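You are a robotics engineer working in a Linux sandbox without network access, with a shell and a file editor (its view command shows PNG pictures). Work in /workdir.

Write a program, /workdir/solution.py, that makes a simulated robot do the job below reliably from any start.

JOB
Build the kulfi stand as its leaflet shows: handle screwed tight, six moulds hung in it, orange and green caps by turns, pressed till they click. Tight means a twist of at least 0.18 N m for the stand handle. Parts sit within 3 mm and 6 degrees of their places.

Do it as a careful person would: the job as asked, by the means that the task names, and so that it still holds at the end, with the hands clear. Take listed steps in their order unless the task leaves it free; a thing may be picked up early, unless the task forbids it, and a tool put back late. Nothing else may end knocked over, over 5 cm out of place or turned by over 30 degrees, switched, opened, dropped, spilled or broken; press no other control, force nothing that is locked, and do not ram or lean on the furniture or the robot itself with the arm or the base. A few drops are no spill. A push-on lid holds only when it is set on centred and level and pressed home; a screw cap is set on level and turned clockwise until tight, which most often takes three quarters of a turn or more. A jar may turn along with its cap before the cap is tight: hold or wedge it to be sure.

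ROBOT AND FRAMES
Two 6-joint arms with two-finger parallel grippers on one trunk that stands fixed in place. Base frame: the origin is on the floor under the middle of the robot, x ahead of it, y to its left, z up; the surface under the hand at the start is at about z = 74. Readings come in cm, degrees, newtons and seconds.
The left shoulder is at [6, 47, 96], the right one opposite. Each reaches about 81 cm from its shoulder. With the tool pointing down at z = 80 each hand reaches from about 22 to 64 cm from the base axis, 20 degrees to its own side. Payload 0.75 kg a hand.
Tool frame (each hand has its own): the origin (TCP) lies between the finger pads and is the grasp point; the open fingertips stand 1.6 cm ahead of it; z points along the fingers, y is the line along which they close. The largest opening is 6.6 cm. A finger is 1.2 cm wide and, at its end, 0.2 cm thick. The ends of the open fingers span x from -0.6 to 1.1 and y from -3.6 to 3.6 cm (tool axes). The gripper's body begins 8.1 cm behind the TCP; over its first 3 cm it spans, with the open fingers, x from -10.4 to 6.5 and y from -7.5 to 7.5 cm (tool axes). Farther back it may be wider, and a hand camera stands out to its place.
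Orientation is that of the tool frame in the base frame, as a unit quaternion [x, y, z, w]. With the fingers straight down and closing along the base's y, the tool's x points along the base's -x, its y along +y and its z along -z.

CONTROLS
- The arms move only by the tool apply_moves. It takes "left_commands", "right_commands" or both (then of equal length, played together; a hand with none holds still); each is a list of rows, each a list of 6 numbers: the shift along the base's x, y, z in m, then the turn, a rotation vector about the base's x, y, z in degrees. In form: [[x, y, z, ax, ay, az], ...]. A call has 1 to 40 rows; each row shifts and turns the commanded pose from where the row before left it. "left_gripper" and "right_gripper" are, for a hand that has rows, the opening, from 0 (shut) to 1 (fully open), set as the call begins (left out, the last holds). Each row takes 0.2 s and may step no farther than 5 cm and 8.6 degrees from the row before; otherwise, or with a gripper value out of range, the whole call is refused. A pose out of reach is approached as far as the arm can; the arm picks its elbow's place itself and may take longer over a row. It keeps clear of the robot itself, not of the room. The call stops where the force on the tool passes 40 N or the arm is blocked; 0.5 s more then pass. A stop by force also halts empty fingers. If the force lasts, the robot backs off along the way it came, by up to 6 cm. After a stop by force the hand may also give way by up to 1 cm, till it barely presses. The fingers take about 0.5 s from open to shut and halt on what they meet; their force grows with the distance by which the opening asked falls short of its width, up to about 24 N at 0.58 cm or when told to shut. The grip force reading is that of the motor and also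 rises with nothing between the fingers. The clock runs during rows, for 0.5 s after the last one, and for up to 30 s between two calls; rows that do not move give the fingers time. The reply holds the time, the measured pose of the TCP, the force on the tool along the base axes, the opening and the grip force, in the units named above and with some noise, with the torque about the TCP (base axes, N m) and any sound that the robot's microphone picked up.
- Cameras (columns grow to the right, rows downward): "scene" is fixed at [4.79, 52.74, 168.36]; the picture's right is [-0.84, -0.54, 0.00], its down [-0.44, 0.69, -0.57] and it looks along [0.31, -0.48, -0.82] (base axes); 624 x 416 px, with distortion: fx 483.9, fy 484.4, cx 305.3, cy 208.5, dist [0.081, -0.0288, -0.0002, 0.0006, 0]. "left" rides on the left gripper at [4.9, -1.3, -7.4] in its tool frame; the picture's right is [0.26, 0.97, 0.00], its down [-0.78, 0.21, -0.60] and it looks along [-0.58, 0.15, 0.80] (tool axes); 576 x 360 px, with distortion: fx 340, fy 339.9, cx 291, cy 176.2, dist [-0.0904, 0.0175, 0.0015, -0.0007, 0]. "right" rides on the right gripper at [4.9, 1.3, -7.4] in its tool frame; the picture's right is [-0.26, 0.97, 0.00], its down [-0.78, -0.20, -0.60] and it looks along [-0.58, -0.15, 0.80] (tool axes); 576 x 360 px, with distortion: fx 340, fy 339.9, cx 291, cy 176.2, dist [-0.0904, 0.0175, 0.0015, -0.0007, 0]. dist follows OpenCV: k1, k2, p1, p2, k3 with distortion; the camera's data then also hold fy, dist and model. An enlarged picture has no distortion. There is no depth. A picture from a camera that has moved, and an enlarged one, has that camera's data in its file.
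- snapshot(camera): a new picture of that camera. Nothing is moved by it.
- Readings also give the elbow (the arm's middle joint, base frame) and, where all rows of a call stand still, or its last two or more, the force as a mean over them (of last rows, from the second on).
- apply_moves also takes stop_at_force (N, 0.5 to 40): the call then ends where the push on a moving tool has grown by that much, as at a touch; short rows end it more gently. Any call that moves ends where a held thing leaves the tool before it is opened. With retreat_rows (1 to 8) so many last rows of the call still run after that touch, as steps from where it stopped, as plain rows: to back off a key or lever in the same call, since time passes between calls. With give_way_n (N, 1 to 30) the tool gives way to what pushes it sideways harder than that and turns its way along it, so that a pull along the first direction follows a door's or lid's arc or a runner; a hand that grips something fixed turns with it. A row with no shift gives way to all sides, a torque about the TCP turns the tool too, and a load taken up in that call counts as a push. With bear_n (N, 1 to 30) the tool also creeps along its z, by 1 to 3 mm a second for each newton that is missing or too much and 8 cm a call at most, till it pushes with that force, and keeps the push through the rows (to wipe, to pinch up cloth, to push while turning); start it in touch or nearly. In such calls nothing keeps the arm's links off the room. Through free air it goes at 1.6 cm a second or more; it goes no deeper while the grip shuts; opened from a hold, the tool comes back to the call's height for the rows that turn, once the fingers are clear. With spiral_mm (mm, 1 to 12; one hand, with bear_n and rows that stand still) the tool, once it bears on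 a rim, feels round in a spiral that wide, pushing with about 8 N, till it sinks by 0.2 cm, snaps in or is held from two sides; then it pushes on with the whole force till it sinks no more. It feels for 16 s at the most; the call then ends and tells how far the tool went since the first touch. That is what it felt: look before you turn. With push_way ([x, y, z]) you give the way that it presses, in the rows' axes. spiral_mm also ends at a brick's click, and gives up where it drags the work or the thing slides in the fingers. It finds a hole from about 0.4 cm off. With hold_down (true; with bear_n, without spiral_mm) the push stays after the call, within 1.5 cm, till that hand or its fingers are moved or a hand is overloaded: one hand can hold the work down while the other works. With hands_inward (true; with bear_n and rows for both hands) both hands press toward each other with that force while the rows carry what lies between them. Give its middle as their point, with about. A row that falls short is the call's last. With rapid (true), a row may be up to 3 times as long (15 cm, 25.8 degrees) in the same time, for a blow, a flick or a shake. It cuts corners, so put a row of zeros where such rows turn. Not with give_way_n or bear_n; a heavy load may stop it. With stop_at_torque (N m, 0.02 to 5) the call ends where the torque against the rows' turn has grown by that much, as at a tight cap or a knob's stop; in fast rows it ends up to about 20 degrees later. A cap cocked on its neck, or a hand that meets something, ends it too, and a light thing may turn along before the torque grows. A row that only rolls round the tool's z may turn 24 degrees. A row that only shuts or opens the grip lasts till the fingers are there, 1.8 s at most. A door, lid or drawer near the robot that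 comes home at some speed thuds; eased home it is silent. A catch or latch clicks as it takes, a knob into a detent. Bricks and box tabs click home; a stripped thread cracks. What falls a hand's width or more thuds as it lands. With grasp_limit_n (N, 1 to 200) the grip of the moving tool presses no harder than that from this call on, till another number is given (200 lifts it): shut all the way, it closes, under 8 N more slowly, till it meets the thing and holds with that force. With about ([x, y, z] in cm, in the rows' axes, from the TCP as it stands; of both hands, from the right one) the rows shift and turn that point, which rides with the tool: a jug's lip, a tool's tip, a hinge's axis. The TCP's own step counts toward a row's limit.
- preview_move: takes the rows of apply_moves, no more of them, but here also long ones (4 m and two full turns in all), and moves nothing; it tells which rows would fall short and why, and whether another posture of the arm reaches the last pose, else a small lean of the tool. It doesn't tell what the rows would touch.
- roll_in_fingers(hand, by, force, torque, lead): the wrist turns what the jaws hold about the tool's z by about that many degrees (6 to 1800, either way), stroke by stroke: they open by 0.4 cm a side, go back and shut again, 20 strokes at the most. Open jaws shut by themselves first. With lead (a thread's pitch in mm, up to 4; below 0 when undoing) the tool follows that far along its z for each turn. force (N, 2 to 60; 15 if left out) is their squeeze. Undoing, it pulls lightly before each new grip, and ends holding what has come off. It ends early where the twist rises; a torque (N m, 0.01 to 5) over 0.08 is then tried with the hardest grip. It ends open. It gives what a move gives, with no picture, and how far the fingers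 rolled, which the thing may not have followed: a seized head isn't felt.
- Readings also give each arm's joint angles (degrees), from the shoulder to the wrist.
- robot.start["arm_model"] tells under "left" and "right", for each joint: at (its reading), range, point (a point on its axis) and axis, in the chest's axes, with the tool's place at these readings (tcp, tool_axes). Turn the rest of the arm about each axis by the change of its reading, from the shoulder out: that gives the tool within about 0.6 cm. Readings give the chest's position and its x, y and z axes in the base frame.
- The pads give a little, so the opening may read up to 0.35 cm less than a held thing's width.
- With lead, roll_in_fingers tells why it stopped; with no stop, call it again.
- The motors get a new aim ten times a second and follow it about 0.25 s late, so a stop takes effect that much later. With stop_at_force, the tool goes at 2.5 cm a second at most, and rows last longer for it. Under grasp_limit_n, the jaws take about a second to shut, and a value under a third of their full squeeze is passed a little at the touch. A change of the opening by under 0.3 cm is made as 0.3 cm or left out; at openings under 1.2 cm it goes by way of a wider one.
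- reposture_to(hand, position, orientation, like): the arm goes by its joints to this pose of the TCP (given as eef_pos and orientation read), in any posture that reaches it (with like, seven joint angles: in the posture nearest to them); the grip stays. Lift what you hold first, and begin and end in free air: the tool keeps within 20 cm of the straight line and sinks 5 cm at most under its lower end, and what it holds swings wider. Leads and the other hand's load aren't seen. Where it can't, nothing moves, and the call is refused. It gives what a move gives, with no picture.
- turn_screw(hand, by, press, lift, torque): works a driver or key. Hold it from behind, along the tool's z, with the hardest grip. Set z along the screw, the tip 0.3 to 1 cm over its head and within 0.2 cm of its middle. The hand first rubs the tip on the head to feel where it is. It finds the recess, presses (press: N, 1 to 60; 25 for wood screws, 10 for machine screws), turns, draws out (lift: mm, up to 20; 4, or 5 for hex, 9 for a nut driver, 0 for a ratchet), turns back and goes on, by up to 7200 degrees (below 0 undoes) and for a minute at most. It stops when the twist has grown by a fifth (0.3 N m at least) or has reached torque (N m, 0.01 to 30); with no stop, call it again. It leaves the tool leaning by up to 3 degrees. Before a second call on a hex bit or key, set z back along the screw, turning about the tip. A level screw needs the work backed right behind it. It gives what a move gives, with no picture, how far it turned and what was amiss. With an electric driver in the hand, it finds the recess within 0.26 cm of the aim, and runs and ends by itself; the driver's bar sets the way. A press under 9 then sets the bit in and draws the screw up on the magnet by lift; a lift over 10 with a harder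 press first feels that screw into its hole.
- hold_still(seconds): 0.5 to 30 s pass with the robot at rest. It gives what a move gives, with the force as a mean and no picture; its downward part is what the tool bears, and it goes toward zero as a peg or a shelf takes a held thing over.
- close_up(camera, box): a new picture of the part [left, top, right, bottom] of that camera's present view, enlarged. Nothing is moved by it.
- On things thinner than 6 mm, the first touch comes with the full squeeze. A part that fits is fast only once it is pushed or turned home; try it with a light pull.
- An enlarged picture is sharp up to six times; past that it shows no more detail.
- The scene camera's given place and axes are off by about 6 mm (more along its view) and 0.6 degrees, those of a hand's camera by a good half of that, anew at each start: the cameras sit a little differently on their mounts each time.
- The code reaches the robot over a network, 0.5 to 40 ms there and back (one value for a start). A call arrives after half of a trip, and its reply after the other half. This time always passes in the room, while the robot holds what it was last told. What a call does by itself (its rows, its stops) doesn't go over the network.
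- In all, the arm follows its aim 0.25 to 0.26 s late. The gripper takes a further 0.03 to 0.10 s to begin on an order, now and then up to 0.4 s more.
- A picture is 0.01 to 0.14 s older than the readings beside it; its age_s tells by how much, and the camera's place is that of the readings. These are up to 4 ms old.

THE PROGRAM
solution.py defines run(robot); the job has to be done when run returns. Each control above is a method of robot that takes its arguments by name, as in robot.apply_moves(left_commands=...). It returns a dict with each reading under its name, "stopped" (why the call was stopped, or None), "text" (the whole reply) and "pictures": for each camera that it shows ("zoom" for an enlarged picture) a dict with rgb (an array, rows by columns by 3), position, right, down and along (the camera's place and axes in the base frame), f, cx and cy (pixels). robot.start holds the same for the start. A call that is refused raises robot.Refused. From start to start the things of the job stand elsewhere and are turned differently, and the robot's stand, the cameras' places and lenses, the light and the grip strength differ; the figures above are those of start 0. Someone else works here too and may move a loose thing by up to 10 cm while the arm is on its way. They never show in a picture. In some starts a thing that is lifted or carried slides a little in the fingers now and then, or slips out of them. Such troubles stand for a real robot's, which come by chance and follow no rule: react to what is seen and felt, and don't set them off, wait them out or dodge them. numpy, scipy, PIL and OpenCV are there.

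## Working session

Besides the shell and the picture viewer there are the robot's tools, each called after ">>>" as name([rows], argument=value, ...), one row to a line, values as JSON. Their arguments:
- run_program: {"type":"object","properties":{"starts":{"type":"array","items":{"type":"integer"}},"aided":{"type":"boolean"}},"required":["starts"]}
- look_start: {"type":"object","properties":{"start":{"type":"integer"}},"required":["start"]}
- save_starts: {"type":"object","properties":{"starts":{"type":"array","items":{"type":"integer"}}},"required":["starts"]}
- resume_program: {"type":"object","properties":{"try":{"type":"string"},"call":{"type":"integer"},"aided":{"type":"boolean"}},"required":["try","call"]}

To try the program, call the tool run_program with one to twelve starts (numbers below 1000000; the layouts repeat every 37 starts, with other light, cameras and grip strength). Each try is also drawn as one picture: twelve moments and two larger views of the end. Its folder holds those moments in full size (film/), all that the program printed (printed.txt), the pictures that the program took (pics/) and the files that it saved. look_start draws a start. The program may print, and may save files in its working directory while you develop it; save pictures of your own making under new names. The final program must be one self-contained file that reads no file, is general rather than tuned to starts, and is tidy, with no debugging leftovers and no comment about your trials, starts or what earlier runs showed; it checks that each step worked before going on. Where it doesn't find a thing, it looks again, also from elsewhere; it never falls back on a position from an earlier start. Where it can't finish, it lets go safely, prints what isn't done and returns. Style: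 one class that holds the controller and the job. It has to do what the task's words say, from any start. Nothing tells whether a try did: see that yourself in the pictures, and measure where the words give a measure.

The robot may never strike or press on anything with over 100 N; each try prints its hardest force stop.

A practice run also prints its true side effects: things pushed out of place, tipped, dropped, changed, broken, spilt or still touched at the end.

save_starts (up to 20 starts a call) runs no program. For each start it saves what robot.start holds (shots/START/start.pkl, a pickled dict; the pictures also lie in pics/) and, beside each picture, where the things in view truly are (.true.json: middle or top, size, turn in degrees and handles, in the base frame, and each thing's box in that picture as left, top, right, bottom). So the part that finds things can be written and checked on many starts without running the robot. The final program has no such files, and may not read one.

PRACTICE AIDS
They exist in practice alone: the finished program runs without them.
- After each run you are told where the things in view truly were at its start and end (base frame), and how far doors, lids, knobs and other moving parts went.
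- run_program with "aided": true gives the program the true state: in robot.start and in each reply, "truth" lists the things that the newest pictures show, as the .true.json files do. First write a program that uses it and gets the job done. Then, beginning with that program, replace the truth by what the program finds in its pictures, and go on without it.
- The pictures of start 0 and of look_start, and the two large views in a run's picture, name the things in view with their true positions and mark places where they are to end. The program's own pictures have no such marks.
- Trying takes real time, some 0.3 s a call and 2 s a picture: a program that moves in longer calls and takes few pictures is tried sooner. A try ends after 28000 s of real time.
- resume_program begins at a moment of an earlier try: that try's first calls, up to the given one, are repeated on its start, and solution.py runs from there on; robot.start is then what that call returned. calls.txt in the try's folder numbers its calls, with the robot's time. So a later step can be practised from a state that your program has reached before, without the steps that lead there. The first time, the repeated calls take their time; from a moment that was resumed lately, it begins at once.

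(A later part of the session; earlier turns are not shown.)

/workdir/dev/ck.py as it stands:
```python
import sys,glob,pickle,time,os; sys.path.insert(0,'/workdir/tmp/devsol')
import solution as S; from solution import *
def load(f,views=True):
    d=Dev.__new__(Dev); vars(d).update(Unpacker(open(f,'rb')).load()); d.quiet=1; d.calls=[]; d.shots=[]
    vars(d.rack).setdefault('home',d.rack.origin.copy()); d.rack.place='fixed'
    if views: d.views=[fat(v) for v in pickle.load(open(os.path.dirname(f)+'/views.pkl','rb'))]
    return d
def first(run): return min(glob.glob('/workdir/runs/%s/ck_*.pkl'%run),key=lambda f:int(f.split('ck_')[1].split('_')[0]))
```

>>> run_program(starts=[140,141,142,144,145,146,147,148])

```text
start 140: the program ran to its end; ended at 555 s after 450 calls; force stops 0; side effects: none; picture: runs/051_start140/film.png
truly, at the start (base frame, cm): kulfi stand foot middle [56.9, 3.9, 79.1], turned 18.0 degrees; black sleeve middle [48.1, 41.6, 77.7], turned 27.0 degrees; holed disc middle [66.6, -16.7, 75.8], turned 93.0 degrees; kulfi mould middle [42.6, 32.7, 79.1], turned 60.0 degrees; kulfi mould middle [60.0, 35.0, 79.5], turned 90.0 degrees; kulfi mould middle [68.0, 35.0, 79.5], turned 90.0 degrees; kulfi mould middle [52.0, 27.0, 79.5], turned 90.0 degrees; kulfi mould middle [60.0, 27.0, 79.5], turned 90.0 degrees; kulfi mould middle [65.7, 19.2, 79.1], turned -143.0 degrees; stand handle middle [38.5, 16.0, 75.3], turned -119.0 degrees; orange cap middle [40.7, -14.9, 75.6], turned -151.0 degrees; green cap middle [42.3, -32.8, 75.6], turned 90.0 degrees; orange cap middle [37.7, -23.0, 75.4], turned 25.0 degrees; green cap middle [51.3, -11.1, 75.3], turned 100.0 degrees; orange cap middle [46.3, -25.1, 75.6],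 turned -173.0 degrees; green cap middle [49.8, -37.1, 75.6], turned -59.0 degrees
truly, at the end (base frame, cm): kulfi stand foot middle [45.4, 10.2, 79.1], turned -5.0 degrees; black sleeve middle [45.4, 10.3, 78.1], turned 33.0 degrees; holed disc middle [57.1, 15.3, 76.9], turned 177.0 degrees; kulfi mould middle [42.6, 32.7, 79.1], turned 60.0 degrees; kulfi mould middle [60.0, 35.0, 79.5], turned 90.0 degrees; kulfi mould middle [68.0, 35.0, 79.5], turned 90.0 degrees; kulfi mould middle [52.0, 27.0, 79.5], turned 90.0 degrees; kulfi mould middle [60.0, 27.0, 79.5], turned 90.0 degrees; kulfi mould middle [65.2, 7.6, 75.7], turned -19.0 degrees; stand handle middle [40.5, -4.5, 75.3], turned -129.0 degrees; orange cap middle [40.7, -14.9, 75.6], turned -151.0 degrees; green cap middle [42.3, -32.8, 75.6], turned 90.0 degrees; orange cap middle [37.7, -23.0, 75.4], turned 25.0 degrees; green cap middle [51.3, -11.1, 75.3], turned 100.0 degrees; orange cap middle [46.3, -25.1, 75.6], turned -173.0 degrees; green cap middle [49.8, -37.1, 75.6], turned -59.0 degrees
Not done: put the disc on the rod, put the handle on the rod, screw the handle tight, hang the moulds, press the caps on

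start 141: the program ran to its end; ended at 1664 s after 1125 calls; force stops 0; side effects: none; picture: runs/051_start141/film.png
truly, at the start (base frame, cm): kulfi stand foot middle [42.8, -11.2, 79.1], turned -14.0 degrees; black sleeve middle [35.1, 20.8, 77.7], turned -171.0 degrees; holed disc middle [53.7, -32.7, 75.8], turned 78.0 degrees; kulfi mould middle [40.7, 24.0, 79.1], turned 75.0 degrees; kulfi mould middle [48.1, 26.3, 79.1], turned -170.0 degrees; kulfi mould middle [57.4, 26.8, 79.1], turned -123.0 degrees; kulfi mould middle [40.4, 9.6, 79.5], turned 93.0 degrees; kulfi mould middle [48.4, 10.0, 79.5], turned 93.0 degrees; kulfi mould middle [62.4, 13.8, 78.3], turned -120.0 degrees; stand handle middle [34.5, 5.0, 76.1], turned 76.0 degrees; orange cap middle [28.5, -28.2, 75.3], turned -2.0 degrees; green cap middle [29.4, -51.8, 75.4], turned 78.0 degrees; orange cap middle [32.3, -40.0, 75.6], turned 90.0 degrees; green cap middle [39.5, -32.2, 75.6], turned 90.0 degrees; orange cap middle [39.5, -40.0, 75.6], turned 90.0 degrees; green cap middle [39.5, -47.8, 75.6], turned 90.0 degrees
truly, at the end (base frame, cm): kulfi stand foot middle [47.8, -13.7, 79.1], turned -55.0 degrees; black sleeve middle [47.7, -13.6, 78.1], turned 99.0 degrees; holed disc middle [47.7, -13.6, 82.0], turned 63.0 degrees; kulfi mould middle [40.7, 24.0, 79.1], turned 75.0 degrees; kulfi mould middle [48.1, 26.3, 79.1], turned -170.0 degrees; kulfi mould middle [57.4, 26.8, 79.1], turned -123.0 degrees; kulfi mould middle [48.4, 10.0, 79.5], turned 93.0 degrees; kulfi mould middle [62.4, 13.8, 78.3], turned -120.0 degrees; stand handle middle [34.8, 4.9, 76.1], turned 1.0 degrees; orange cap middle [28.5, -28.3, 75.3], turned -3.0 degrees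; green cap middle [29.3, -51.9, 75.4], turned 77.0 degrees; orange cap middle [32.3, -40.0, 75.6], turned 90.0 degrees; green cap middle [39.5, -32.2, 75.6], turned 90.0 degrees; orange cap middle [39.5, -40.0, 75.6], turned 90.0 degrees; green cap middle [39.5, -47.8, 75.6], turned 90.0 degrees; red tiffin tin middle [32.9, 45.2, 76.3], turned -90.0 degrees
Not done: put the disc on the rod, put the handle on the rod, screw the handle tight, hang the moulds, press the caps on

start 142: the program ran to its end; ended at 1307 s after 1125 calls; force stops 0; side effects: none; picture: runs/051_start142/film.png
truly, at the start (base frame, cm): kulfi stand foot middle [54.2, 3.3, 79.1], turned -96.0 degrees; black sleeve middle [37.2, 36.1, 77.7], turned -162.0 degrees; holed disc middle [55.1, -18.5, 75.8], turned 5.0 degrees; kulfi mould middle [41.9, 31.0, 79.5], turned 94.0 degrees; kulfi mould middle [49.8, 31.6, 79.5], turned 94.0 degrees; kulfi mould middle [54.8, 44.8, 75.8], turned 7.0 degrees; kulfi mould middle [32.5, 23.4, 76.6], turned -69.0 degrees; kulfi mould middle [50.4, 23.6, 79.5], turned 94.0 degrees; kulfi mould middle [58.4, 24.2, 79.5], turned 94.0 degrees; stand handle middle [28.8, 18.5, 75.7], turned -130.0 degrees; orange cap middle [29.8, -16.0, 75.6], turned -39.0 degrees; green cap middle [33.2, -35.0, 75.6], turned 139.0 degrees; orange cap middle [30.6, -25.1, 75.6], turned -73.0 degrees; green cap middle [38.1, -11.8, 75.5], turned 90.0 degrees; orange cap middle [40.6, -24.5, 75.6], turned 95.0 degrees; green cap middle [47.3, -34.6, 75.6], turned 151.0 degrees
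truly, at the end (base frame, cm): kulfi stand foot middle [33.9, 1.3, 79.1], turned -52.0 degrees; holed disc middle [33.9, 1.3, 82.0], turned 10.0 degrees; kulfi mould middle [31.9, -4.5, 80.1], turned 50.0 degrees; kulfi mould middle [27.8, 0.1, 80.1], turned -122.0 degrees; kulfi mould middle [40.1, 2.3, 80.1], turned 13.0 degrees; kulfi mould middle [36.0, 7.2, 80.1], turned -29.0 degrees; kulfi mould middle [38.0, -3.3, 80.1], turned 41.0 degrees; kulfi mould middle [30.0, 6.0, 80.1], turned 39.0 degrees; stand handle middle [33.9, 1.3, 87.2], turned -165.0 degrees; orange cap middle [36.0, 7.2, 84.0], turned 21.0 degrees; green cap middle [31.9, -4.5, 84.0], turned 155.0 degrees; orange cap middle [27.8, 0.1, 84.0], turned -137.0 degrees; green cap middle [40.1, 2.3, 84.0], turned 128.0 degrees; orange cap middle [38.0, -3.3, 84.0], turned 20.0 degrees; green cap middle [30.0, 6.0, 84.0], turned 121.0 degrees; tiffin lid middle [38.0, 49.8, 75.4], turned 90.0 degrees
The kulfi stand is built.

start 144: the program ran to its end; ended at 1497 s after 1305 calls; force stops 0; side effects: none; picture: runs/051_start144/film.png
truly, at the start (base frame, cm): kulfi stand foot middle [47.4, 3.9, 79.1], turned 45.0 degrees; black sleeve middle [50.6, 40.0, 77.7], turned 168.0 degrees; holed disc middle [59.6, -26.4, 75.8], turned 106.0 degrees; kulfi mould middle [47.0, 35.0, 79.5], turned 90.0 degrees; kulfi mould middle [55.0, 35.0, 79.5], turned 90.0 degrees; kulfi mould middle [63.0, 35.0, 79.5], turned 90.0 degrees; kulfi mould middle [47.0, 27.0, 79.5], turned 90.0 degrees; kulfi mould middle [53.4, 14.3, 75.7], turned -175.0 degrees; kulfi mould middle [63.4, 17.2, 78.3], turned 138.0 degrees; stand handle middle [41.3, 30.4, 76.1], turned -108.0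 degrees; orange cap middle [38.2, -13.3, 75.6], turned 154.0 degrees; green cap middle [35.7, -33.8, 75.6], turned -83.0 degrees; orange cap middle [32.6, -22.5, 75.4], turned -43.0 degrees; green cap middle [45.3, -15.8, 75.6], turned 85.0 degrees; orange cap middle [44.6, -23.5, 75.6], turned 85.0 degrees; green cap middle [44.0, -31.3, 75.6], turned 85.0 degrees
truly, at the end (base frame, cm): kulfi stand foot middle [40.3, 10.5, 79.1], turned 38.0 degrees; holed disc middle [40.3, 10.5, 82.0], turned 176.0 degrees; kulfi mould middle [36.9, 5.4, 80.1], turned 128.0 degrees; kulfi mould middle [46.5, 10.2, 80.1], turned 132.0 degrees; kulfi mould middle [34.1, 10.8, 80.1], turned 52.0 degrees; kulfi mould middle [43.1, 5.0, 80.1], turned 86.0 degrees; kulfi mould middle [43.7, 15.7, 80.1], turned -156.0 degrees; kulfi mould middle [37.5, 16.1, 80.1], turned 98.0 degrees; stand handle middle [40.3, 10.5, 87.2], turned -164.0 degrees; orange cap middle [46.5, 10.2, 84.0], turned -10.0 degrees; green cap middle [34.1, 10.8, 84.0], turned -176.0 degrees; orange cap middle [37.5, 16.1, 84.0], turned -178.0 degrees; green cap middle [43.7, 15.7, 84.0], turned 48.0 degrees; orange cap middle [36.9, 5.4, 84.0], turned -35.0 degrees; green cap middle [43.1, 5.0, 84.0], turned -11.0 degrees
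The kulfi stand is built.

start 145: the program ran to its end; ended at 1679 s after 1469 calls; force stops 0; side effects: none; picture: runs/051_start145/film.png
truly, at the start (base frame, cm): kulfi stand foot middle [57.3, 3.8, 79.1], turned 76.0 degrees; black sleeve middle [47.0, 40.1, 77.7], turned -46.0 degrees; holed disc middle [64.2, -23.2, 75.8], turned -87.0 degrees; kulfi mould middle [52.0, 35.0, 79.5], turned 90.0 degrees; kulfi mould middle [60.0, 35.0, 79.5], turned 90.0 degrees; kulfi mould middle [64.5, 43.2, 79.1], turned 44.0 degrees; kulfi mould middle [54.9, 19.4, 79.1], turned 155.0 degrees; kulfi mould middle [60.0, 27.0, 79.5], turned 90.0 degrees; kulfi mould middle [68.0, 27.0, 79.5], turned 90.0 degrees; stand handle middle [43.7, 17.9, 75.7], turned -82.0 degrees; orange cap middle [43.0, -16.7, 75.6], turned 93.0 degrees; green cap middle [40.8, -37.1, 75.3], turned 72.0 degrees; orange cap middle [43.5, -24.5, 75.6], turned 93.0 degrees; green cap middle [49.9, -13.5, 75.6], turned 20.0 degrees; orange cap middle [50.7, -24.0, 75.6], turned 93.0 degrees; green cap middle [51.2, -36.4, 75.6], turned -41.0 degrees
truly, at the end (base frame, cm): kulfi stand foot middle [44.0, 9.5, 79.1], turned 54.0 degrees; holed disc middle [44.0, 9.5, 82.0], turned -82.0 degrees; kulfi mould middle [39.2, 5.8, 80.1], turned 10.0 degrees; kulfi mould middle [49.8, 7.2, 80.1], turned -60.0 degrees; kulfi mould middle [48.9, 13.4, 80.1], turned -38.0 degrees; kulfi mould middle [38.3, 11.9, 80.1], turned 149.0 degrees; kulfi mould middle [44.8, 3.3, 80.1], turned 68.0 degrees; kulfi mould middle [43.3, 15.6, 80.1], turned 15.0 degrees; stand handle middle [44.1, 9.5, 87.2], turned 171.0 degrees; orange cap middle [49.8, 7.2, 84.0], turned -112.0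 degrees; green cap middle [38.3, 11.9, 84.0], turned -122.0 degrees; orange cap middle [39.2, 5.8, 84.0], turned -14.0 degrees; green cap middle [48.9, 13.4, 84.0], turned -61.0 degrees; orange cap middle [43.3, 15.6, 84.0], turned 27.0 degrees; green cap middle [44.8, 3.3, 84.0], turned -66.0 degrees; red tiffin tin middle [42.9, 60.2, 76.3], turned -90.0 degrees
The kulfi stand is built.

start 146: the program ran to its end; ended at 1372 s after 1184 calls; force stops 0; side effects: none; picture: runs/051_start146/film.png
truly, at the start (base frame, cm): kulfi stand foot middle [55.2, -14.1, 79.1], turned -9.0 degrees; black sleeve middle [38.6, 27.2, 77.7], turned 6.0 degrees; holed disc middle [62.2, -43.7, 75.8], turned 0.0 degrees; kulfi mould middle [51.5, 24.8, 79.1], turned -3.0 degrees; kulfi mould middle [55.9, 18.5, 79.5], turned 87.0 degrees; kulfi mould middle [63.9, 18.0, 79.5], turned 87.0 degrees; kulfi mould middle [41.6, 10.2, 79.1], turned -98.0 degrees; kulfi mould middle [53.5, 1.1, 76.2], turned -5.0 degrees; kulfi mould middle [65.2, 3.0, 79.1], turned -153.0 degrees; stand handle middle [31.6, 16.7, 75.3], turned 179.0 degrees; orange cap middle [39.2, -30.4, 75.6], turned 8.0 degrees; green cap middle [32.7, -51.9, 75.3], turned -20.0 degrees; orange cap middle [33.2, -42.0, 75.5], turned 26.0 degrees; green cap middle [51.5, -30.2, 75.6], turned -126.0 degrees; orange cap middle [44.5, -40.0, 75.6], turned 90.0 degrees; green cap middle [41.8, -51.4, 75.6], turned 171.0 degrees
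truly, at the end (base frame, cm): kulfi stand foot middle [38.5, -6.9, 79.1], turned -20.0 degrees; holed disc middle [38.5, -6.9, 82.0], turned 110.0 degrees; kulfi mould middle [40.5, -12.8, 80.1], turned -49.0 degrees; kulfi mould middle [32.3, -5.8, 80.1], turned 98.0 degrees; kulfi mould middle [44.6, -7.9, 80.1], turned 64.0 degrees; kulfi mould middle [34.5, -11.6, 80.1], turned -154.0 degrees; kulfi mould middle [36.4, -1.0, 80.1], turned 65.0 degrees; kulfi mould middle [42.4, -2.2, 80.1], turned 135.0 degrees; stand handle middle [38.5, -6.9, 87.2], turned 28.0 degrees; orange cap middle [40.5, -12.8, 84.0], turned 101.0 degrees; green cap middle [44.6, -7.9, 84.0], turned -102.0 degrees; orange cap middle [42.4, -2.2, 84.0], turned -140.0 degrees; green cap middle [34.5, -11.6, 84.0], turned -68.0 degrees; orange cap middle [32.3, -5.8, 84.0], turned -104.0 degrees; green cap middle [36.4, -1.0, 84.0], turned -31.0 degrees; red tiffin tin middle [37.9, 45.2, 76.3], turned -90.0 degrees
The kulfi stand is built.

start 147: the program ran to its end; ended at 1218 s after 1078 calls; force stops 0; side effects: none; picture: runs/051_start147/film.png
truly, at the start (base frame, cm): kulfi stand foot middle [39.5, 1.9, 79.1], turned -83.0 degrees; black sleeve middle [59.9, 40.4, 77.7], turned 109.0 degrees; holed disc middle [56.0, -30.7, 75.8], turned -172.0 degrees; kulfi mould middle [43.2, 34.4, 79.5], turned 87.0 degrees; kulfi mould middle [51.2, 34.0, 79.5], turned 87.0 degrees; kulfi mould middle [59.2, 33.6, 79.5], turned 87.0 degrees; kulfi mould middle [37.1, 13.9, 75.7], turned -28.0 degrees; kulfi mould middle [46.3, 14.6, 76.0], turned 159.0 degrees; kulfi mould middle [54.8, 19.3, 79.1], turned 160.0 degrees; stand handle middle [28.8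, 31.8, 75.8], turned 113.0 degrees; orange cap middle [27.7, -17.2, 75.3], turned -167.0 degrees; green cap middle [32.5, -33.0, 75.6], turned 89.0 degrees; orange cap middle [32.6, -25.2, 75.6], turned 89.0 degrees; green cap middle [35.4, -17.6, 75.6], turned 21.0 degrees; orange cap middle [39.8, -25.3, 75.6], turned 89.0 degrees; green cap middle [40.8, -37.3, 75.6], turned 98.0 degrees
truly, at the end (base frame, cm): kulfi stand foot middle [33.6, -1.6, 79.1], turned -91.0 degrees; holed disc middle [33.6, -1.7, 82.0], turned -139.0 degrees; kulfi mould middle [28.9, -5.7, 80.1], turned 0.0 degrees; kulfi mould middle [34.9, -7.7, 80.1], turned -114.0 degrees; kulfi mould middle [39.5, -3.7, 80.1], turned 64.0 degrees; kulfi mould middle [27.8, 0.4, 80.1], turned -76.0 degrees; kulfi mould middle [32.5, 4.3, 80.1], turned 55.0 degrees; kulfi mould middle [38.3, 2.5, 80.1], turned 149.0 degrees; stand handle middle [33.6, -1.6, 87.2], turned 49.0 degrees; orange cap middle [34.9, -7.7, 84.0], turned 147.0 degrees; green cap middle [28.9, -5.7, 84.0], turned 133.0 degrees; orange cap middle [27.8, 0.4, 84.0], turned -141.0 degrees; green cap middle [39.5, -3.7, 84.0], turned -47.0 degrees; orange cap middle [38.3, 2.5, 84.0], turned 67.0 degrees; green cap middle [32.5, 4.3, 84.0], turned -149.0 degrees; red tiffin tin middle [32.9, 60.2, 76.3], turned -90.0 degrees
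The kulfi stand is built.

start 148: the program ran to its end; ended at 1478 s after 1193 calls; force stops 0; side effects: none; picture: runs/051_start148/film.png
truly, at the start (base frame, cm): kulfi stand foot middle [49.8, -4.5, 79.1], turned -173.0 degrees; black sleeve middle [33.0, 33.8, 77.7], turned -40.0 degrees; holed disc middle [55.4, -29.9, 75.8], turned -90.0 degrees; kulfi mould middle [41.2, 29.0, 79.5], turned 92.0 degrees; kulfi mould middle [48.2, 41.4, 75.7], turned 170.0 degrees; kulfi mould middle [62.8, 34.2, 78.3], turned -121.0 degrees; kulfi mould middle [41.5, 21.0, 79.5], turned 92.0 degrees; kulfi mould middle [49.5, 21.3, 79.5], turned 92.0 degrees; kulfi mould middle [66.2, 22.9, 75.7], turned 38.0 degrees; stand handle middle [34.9, 18.9, 76.1], turned -88.0 degrees; orange cap middle [34.8, -22.0, 75.6], turned 90.0 degrees; green cap middle [34.7, -37.6, 75.6], turned 90.0 degrees; orange cap middle [34.7, -29.8, 75.6], turned 90.0 degrees; green cap middle [42.0, -22.1, 75.6], turned 90.0 degrees; orange cap middle [41.9, -29.9, 75.6], turned 90.0 degrees; green cap middle [41.9, -37.7, 75.6], turned 90.0 degrees
truly, at the end (base frame, cm): kulfi stand foot middle [33.8, 0.8, 79.1], turned 175.0 degrees; holed disc middle [33.8, 0.8, 82.0], turned -56.0 degrees; kulfi mould middle [31.1, -4.7, 80.1], turned -67.0 degrees; kulfi mould middle [30.3, 5.8, 80.1], turned -81.0 degrees; kulfi mould middle [36.4, 6.5, 80.1], turned 138.0 degrees; kulfi mould middle [27.5, 0.3, 80.1], turned -59.0 degrees; kulfi mould middle [40.0, 1.3, 80.1], turned 166.0 degrees; kulfi mould middle [37.2, -4.4, 80.1], turned 120.0 degrees; stand handle middle [33.8, 0.8, 87.2], turned 118.0 degrees; orange cap middle [27.5, 0.3, 84.0], turned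 -144.0 degrees; green cap middle [40.0, 1.3, 84.0], turned -8.0 degrees; orange cap middle [37.2, -4.4, 84.0], turned -35.0 degrees; green cap middle [30.3, 5.8, 84.0], turned -122.0 degrees; orange cap middle [36.4, 6.5, 84.0], turned -77.0 degrees; green cap middle [31.1, -4.7, 84.0], turned 172.0 degrees; tiffin lid middle [38.0, 44.8, 75.4], turned 90.0 degrees
The kulfi stand is built.
```

```bash
cd /workdir; cat m k; ls runs/051_start141/pics | grep png | tr '\n' ' ' | sed 's/.png//g' | cut -c1-2500
```

```text
#!/usr/bin/env python3
# m RUN START a b [step]: montage of the program's pictures numbered a..b -> tmp/a.png
import sys,glob,cv2,os; sys.path.insert(0,'/workdir/dev'); from mont import mont
r,s,a,b=sys.argv[1],sys.argv[2],int(sys.argv[3]),int(sys.argv[4]); st=int(sys.argv[5]) if len(sys.argv)>5 else 1
n=lambda f:int(os.path.basename(f).split('_')[0])
fs=[f for f in sorted(glob.glob(f'/workdir/runs/{r}_start{s}/pics/*.png'),key=n) if a<=n(f)<=b][::st]
W=int(os.environ.get('W',384)); ims=[]
for f in fs:
    i=cv2.resize(cv2.imread(f),(W,W*5//8),interpolation=cv2.INTER_AREA); cv2.putText(i,os.path.basename(f)[:-4],(4,16),0,.55,(0,255,255),1); ims.append(i)
mont(ims,'/workdir/tmp/a.png',1536//W); print(len(ims))
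#!/usr/bin/env python3
# k RUN START a b: calls between the pictures a and b (final-build runs): call:duration, pictures by their number
import sys,glob,os
r=f'/workdir/runs/{sys.argv[1]}_start{sys.argv[2]}'; a,b=map(int,sys.argv[3:5])
P=sorted((int(os.path.basename(f).split('_')[0]),os.path.basename(f)[:-4]) for f in glob.glob(r+'/pics/*.png')); P=[p for p in P if p[0]]
t=0; cur=0
for l in open(r+'/calls.txt'):
    w=l.split(); dt=float(w[1])-t; t=float(w[1])
    if w[3] in('snapshot','close_up'):
        cur,name=P.pop(0)
        if a<=cur<=b: print(f'\n[{w[0]}] {name}',end=' ')
    elif a<=cur<b and w[3]!='preview_move': print(f'{w[3][0]}{dt:.1f}',*w[4:],end=' ')
000_left 000_right 000_scene 008_left 011_left 014_left 018_left 021_left 024_left 028_left 031_left 035_left 038_left 042_left 045_left 049_left 052_left 056_left 062_right 065_right 068_right 072_right 075_right 079_right 082_right 085_right 089_right 092_right 096_right 099_right 1002_right 1005_right 1008_zoom 1011_zoom 1014_right 1017_right 1020_right 1023_right 1029_left 1032_left 1035_left 1038_left 103_right 1041_left 1044_left 1047_left 1050_left 1053_left 1056_left 1059_left 1063_left 1066_left 1069_zoom 106_right 1072_zoom 1075_right 1078_right 1081_right 1084_right 1087_zoom 1090_zoom 1093_right 1096_right 1100_right 1104_right 1107_zoom 110_right 1110_zoom 1113_right 1116_right 1119_right 1122_right 1125_zoom 1129_zoom 1132_right 1135_right 1138_right 1141_right 1145_zoom 1148_zoom 1151_right 1155_right 1158_right 1161_right 1164_zoom 1167_zoom 1170_right 1173_right 1176_right 1180_right 118_right 122_right 140_right 144_right 148_right 153_left 156_left 165_left 170_left 174_zoom 180_zoom 193_left 215_left 220_zoom 224_zoom 228_right 231_right 248_right 251_right 255_right 259_right 262_right 265_right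 269_right 272_right 276_right 279_right 290_right 293_right 298_zoom 304_zoom 316_right 319_zoom 323_zoom 327_zoom 330_zoom 331_right 336_right 340_zoom 343_zoom 354_right 357_zoom 361_zoom 379_right 399_right 403_zoom 409_zoom 412_zoom 415_zoom 418_right 422_right 426_right 429_right 432_zoom 435_zoom 438_right 441_right 445_right 448_right 454_left 457_left 462_left 470_left 474_left 477_left 480_left 483_left 486_left 489_left 492_left 495_left 499_left 502_left 509_right 512_right 518_right 523_right 526_right 529_right 532_right 535_right 539_right 545_left 548_left 551_left 554_left 557_left 560_left 563_right 569_right 572_right 576_right 580_right 584_right 587_left 590_left 593_left 596_left 599_left 602_left 605_left 608_left 612_right 617_right 620_right 623_right 626_left 629_left 632_zoom 635_zoom 638_right 641_right 645_right 651_right 654_zoom 657_zoom 660_right 664_right 667_right 670_right 673_zoom 676_zoom 679_right 682_right 686_right 689_right 692_left 698_left 701_left 704_left 707_left 710_left 714_left 719_left 722_left 725_left 728_left 731_left 734_left 737_left 740_left 743_left 746_left 750_left 754_left 757_left 760_left 764_left 767_left 770_left 774_left 777_left 781_left 797_left 800_left 804_left 818_left 821_left 824_left 827_left 831_left 834_left 838_left 841_left 844_left 847_left 850_left 854_left 857_zoom 8
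```

```bash
cd /workdir && ls runs/051_start140/pics | grep png | tr '\n' ' ' | sed 's/.png//g' | cut -c1-1800; cat dev/fin.py
```

```text
000_left 000_right 000_scene 008_left 011_left 015_left 018_left 022_left 025_left 028_left 032_left 035_left 039_left 042_left 045_left 049_left 052_left 056_left 062_right 065_right 068_right 072_right 075_right 078_right 082_right 085_right 089_right 092_right 096_right 099_right 103_right 106_right 110_right 117_left 120_left 129_left 133_left 146_left 150_left 154_left 169_left 172_left 175_left 179_left 182_left 185_left 189_left 192_left 200_left 203_left 217_left 221_left 225_left 229_left 232_left 241_left 244_left 248_zoom 251_zoom 262_left 283_left 290_zoom 293_zoom 297_right 301_right 309_right 314_right 318_zoom 323_zoom 339_right 360_right 366_zoom 369_zoom 372_zoom 376_zoom 379_left 382_left 385_left 388_left 392_left 395_left 398_left 401_left 404_left 407_left 410_left 414_left 417_left 420_left 424_left 427_left 430_zoom 433_zoom 436_zoom 439_zoom 442_left 445_left 449_zoom 452_zoom 455_zoom 458_zoom 461_zoom 464_zoom 467_left 470_left 473_zoom 477_zoom 480_zoom 483_zoom 
"""rebuild a calibrated builder from the pics/ of a final-build run"""
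from ck import *
import json
from v import overlay; from mont import mont
def mount(side): return Rotation.from_matrix(np.c_[[-.26*side,.97,0],[-.78,-.205*side,-.6],[-.58,-.15*side,.8]]).as_matrix()
def pic(d,n,side=None,gap=6.6):
    f=glob.glob('%s/pics/%03d_*.png'%(d.dir,n))[0]; j=json.load(open(f[:-3]+'json')); side=side or (-1 if 'left' in f else 1)
    F=Rotation.from_matrix(np.c_[j['right'],j['down'],j['along']]).as_matrix(); tool=F@mount(side).T; eye=np.array(j['position'])
    q=inverse(side,eye-tool@lens_place(side),tool)
    return d.register(Record(rgb=cv2.imread(f)[...,::-1].copy(),side=side,q=q,read_pose=(eye,F),focal=np.array([j['f'],j.get('fy',j['f'])]),centre=np.array([j['cx'],j['cy']]),
        distortion=np.array(j.get('dist',np.zeros(5)),float),postures=[(q,gap) if s==side else (HOME,6.6) for s in(-1,1)],n=n))
def rebuild(run):
    d=Dev.__new__(Dev); d.note=lambda r:[vars(a).update(q=HOME.copy(),gap=6.6) for a in d.arms]; KulfiBuilder.__init__(d,Record(start=0)); d.quiet=1; d.n=0; d.depth=0; d.dir='/workdir/runs/'+run
    ns=sorted({int(os.path.basename(f).split('_')[0]) for f in glob.glob(d.dir+'/pics/*.png')})[1:31]
    d.views=[pic(d,n) for n in ns]
    for v in d.views: v.features=keypoints(v)
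    d.calibrate(); return d
```

```bash
cd /workdir && ./k 051 141 330 435; echo; ./m 051 141 336 435
```

```text
[298] 330_zoom 
[299] 331_right a5.1 a1.6 
[304] 336_right a4.5 
[307] 340_zoom a7.3 
[310] 343_zoom a2.3 a0.9 a1.5 a1.5 a2.5 
[321] 354_right a1.1 
[324] 357_zoom a7.3 
[327] 361_zoom a2.3 a0.9 a1.5 a1.3 a1.6 a1.5 a1.5 a1.5 
[344] 379_right a1.6 a1.5 a1.5 a1.5 a1.6 a1.7 a1.4 a1.7 a1.3 a1.5 
[364] 399_right a1.7 a0.9 
[368] 403_zoom a6.2 a7.0 
[373] 409_zoom a1.1 
[376] 412_zoom a3.6 
[379] 415_zoom a1.5 
[382] 418_right a4.3 r0.7 
[386] 422_right a5.3 
[389] 426_right a3.1 
[392] 429_right a1.7 
[395] 432_zoom a4.9 
[398] 435_zoom 
18
```

View /workdir/tmp/a.png

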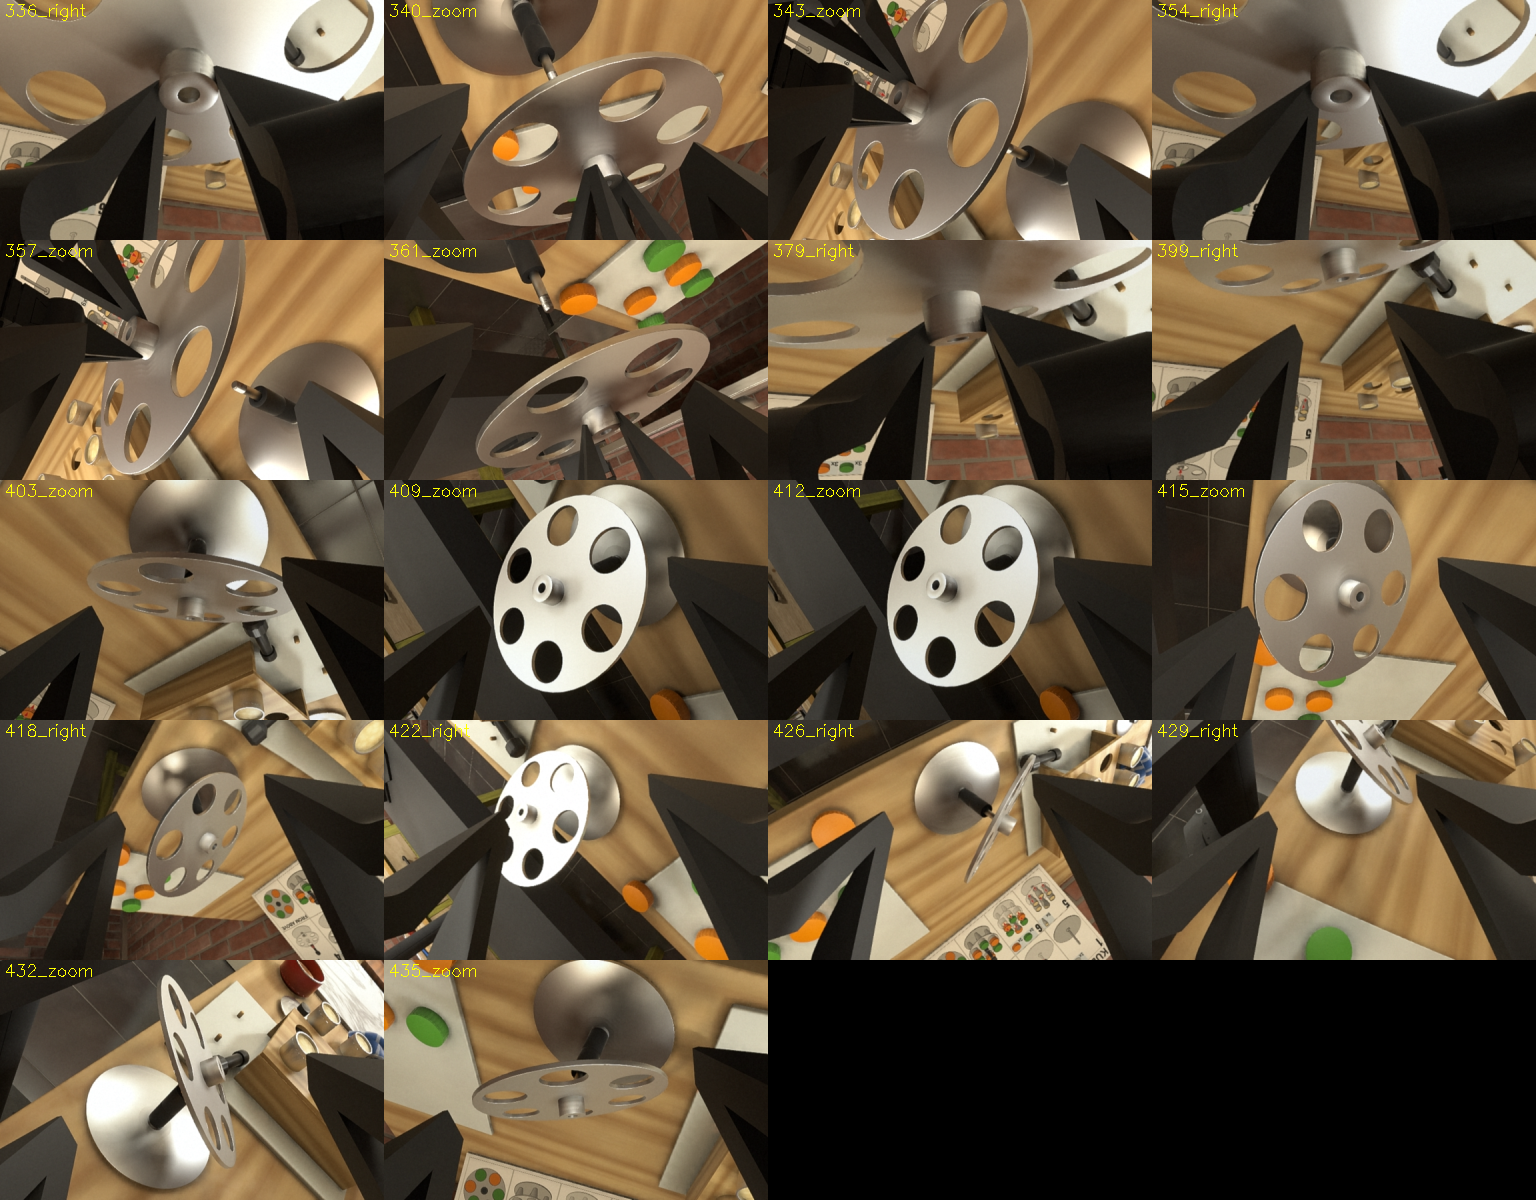

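```bash
cd /workdir && ./k 051 140 309 376; echo; ./m 051 140 309 376
```

```text
[279] 309_right a4.7 a4.5 
[284] 314_right a3.3 
[287] 318_zoom a8.5 a1.9 
[292] 323_zoom a2.3 a0.9 a1.5 a1.3 a1.5 a1.5 a1.7 
[307] 339_right a1.5 a1.7 a1.9 a1.3 a1.3 a1.7 a1.7 a1.8 a1.3 a1.5 
[327] 360_right a5.7 r0.7 a1.9 
[333] 366_zoom a4.5 
[336] 369_zoom a1.5 
[339] 372_zoom a4.5 
[342] 376_zoom 
10
```

View /workdir/tmp/a.png

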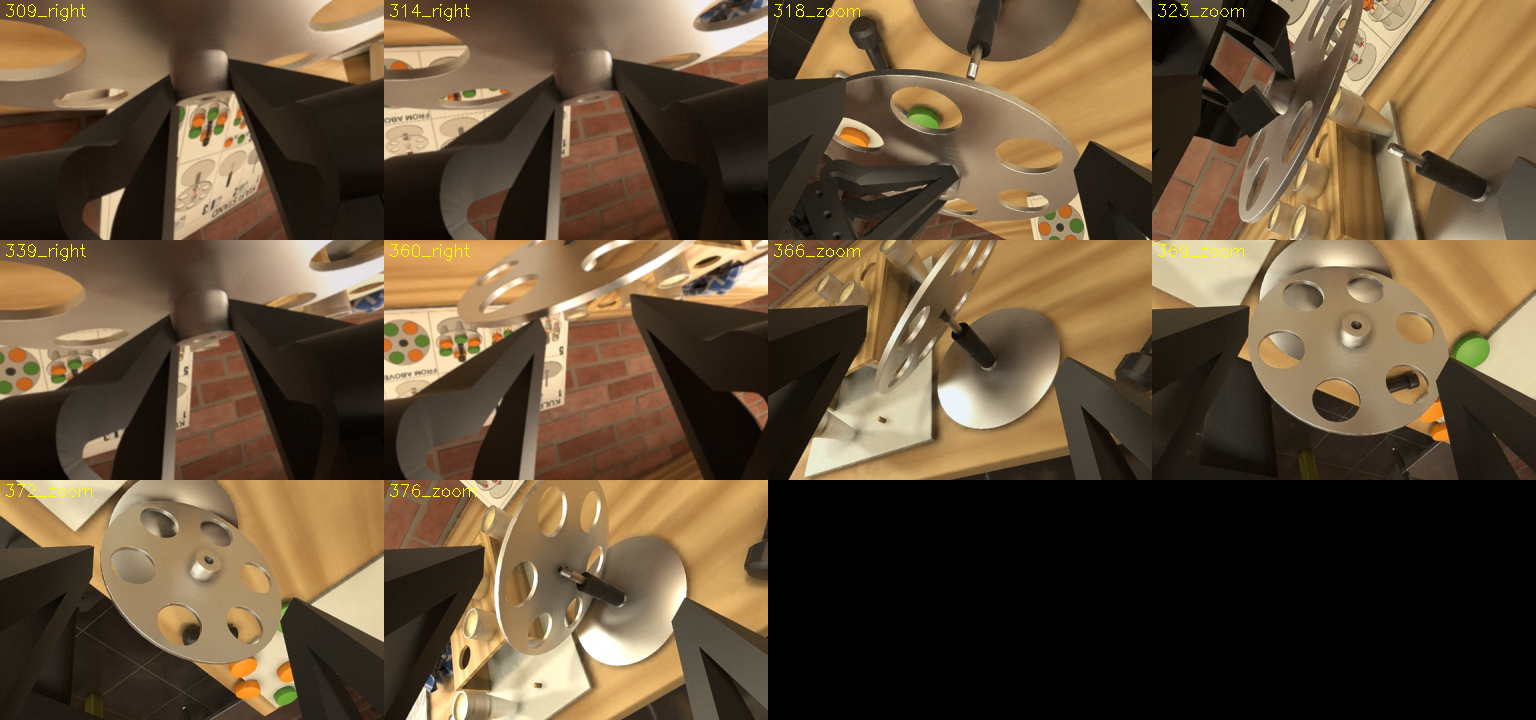

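```bash
cd /workdir; ./k 051 140 376 483 | tr '\n' ' '; echo; W=256 ./m 051 140 379 483
```

```text
 [342] 376_zoom a1.5  [345] 379_left a4.5  [348] 382_left a3.9  [351] 385_left a3.3  [354] 388_left a1.7  [357] 392_left a3.5  [360] 395_left a2.1  [363] 398_left a3.1  [366] 401_left a1.9  [369] 404_left a3.5  [372] 407_left a1.9  [375] 410_left a4.3  [378] 414_left a1.9  [381] 417_left a3.3  [384] 420_left a2.3  [387] 424_left a4.5  [390] 427_left a1.5  [393] 430_zoom a4.1  [396] 433_zoom a1.1  [399] 436_zoom a3.7  [402] 439_zoom a1.6  [405] 442_left a4.5  [408] 445_left a2.1  [411] 449_zoom a4.1  [414] 452_zoom a1.1  [417] 455_zoom a4.5  [420] 458_zoom a1.1  [423] 461_zoom a4.9  [426] 464_zoom a1.7  [429] 467_left a4.3  [432] 470_left a2.1  [435] 473_zoom a4.7  [438] 477_zoom a1.1  [441] 480_zoom a4.9  [444] 483_zoom 
34
```

View /workdir/tmp/a.png

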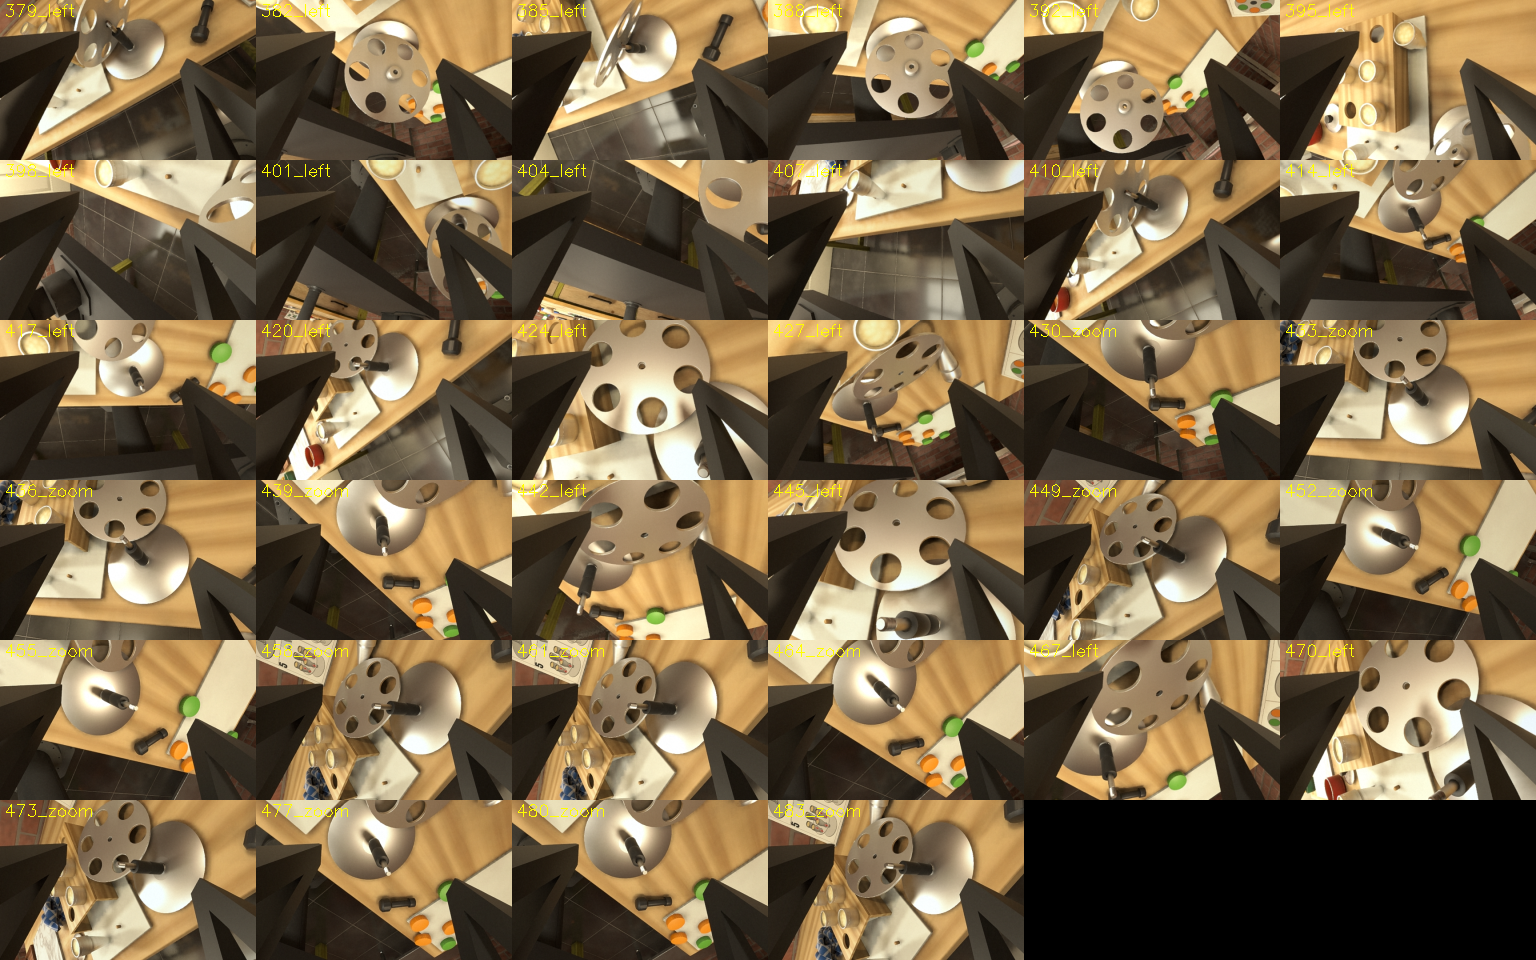

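```bash
cd /workdir && ./k 051 141 435 700 | tr '\n' ' ' | sed 's/\[[0-9]*\] //g; s/_left/L/g; s/_right/R/g; s/_zoom/Z/g' | cut -c1-1500; echo; W=192 ./m 051 141 438 660
```

```text
 435Z a1.7  438R a4.1  441R a7.2  445R a2.5  448R a5.0 a3.7  454L a5.1  457L a3.9 r0.8 a0.9  462L a1.4 a1.5 a1.5 a0.9  470L a3.2  474L a1.9  477L a3.3  480L a5.4  483L a1.7  486L a6.7  489L a3.3  492L a2.1  495L a2.1  499L a3.5  502L a7.5 a3.7 r0.7  509R a3.7  512R a8.5 a4.3 a1.0  518R a3.1 a0.9  523R a4.5  526R a1.5  529R a3.5  532R a3.7  535R a5.7 r0.7  539R a8.5 a3.5  545L a5.9  548L a2.1  551L a3.3  554L a1.5  557L a3.3  560L a3.1  563R a7.3 a7.3  569R a3.7  572R a3.3 r0.7  576R a1.9  580R a3.5 r0.7  584R a3.3  587L a4.1  590L a1.8  593L a3.7  596L a1.7  599L a3.5  602L a4.5  605L a4.9  608L a2.0  612R a3.5 a3.5  617R a1.1  620R a3.7  623R a3.3  626L a5.1  629L a1.7  632Z a3.5  635Z a1.7  638R a3.5  641R a3.9  645R a8.5 a0.9 r0.8  651R a1.7  654Z a3.9  657Z a1.7  660R a3.9 r0.7  664R a4.7  667R a2.1  670R a1.7  673Z a4.2  676Z a1.7  679R a4.9  682R a6.3  686R a7.5  689R a1.1  692L a4.7 a4.5 r0.7  698L a1.8 

62
```

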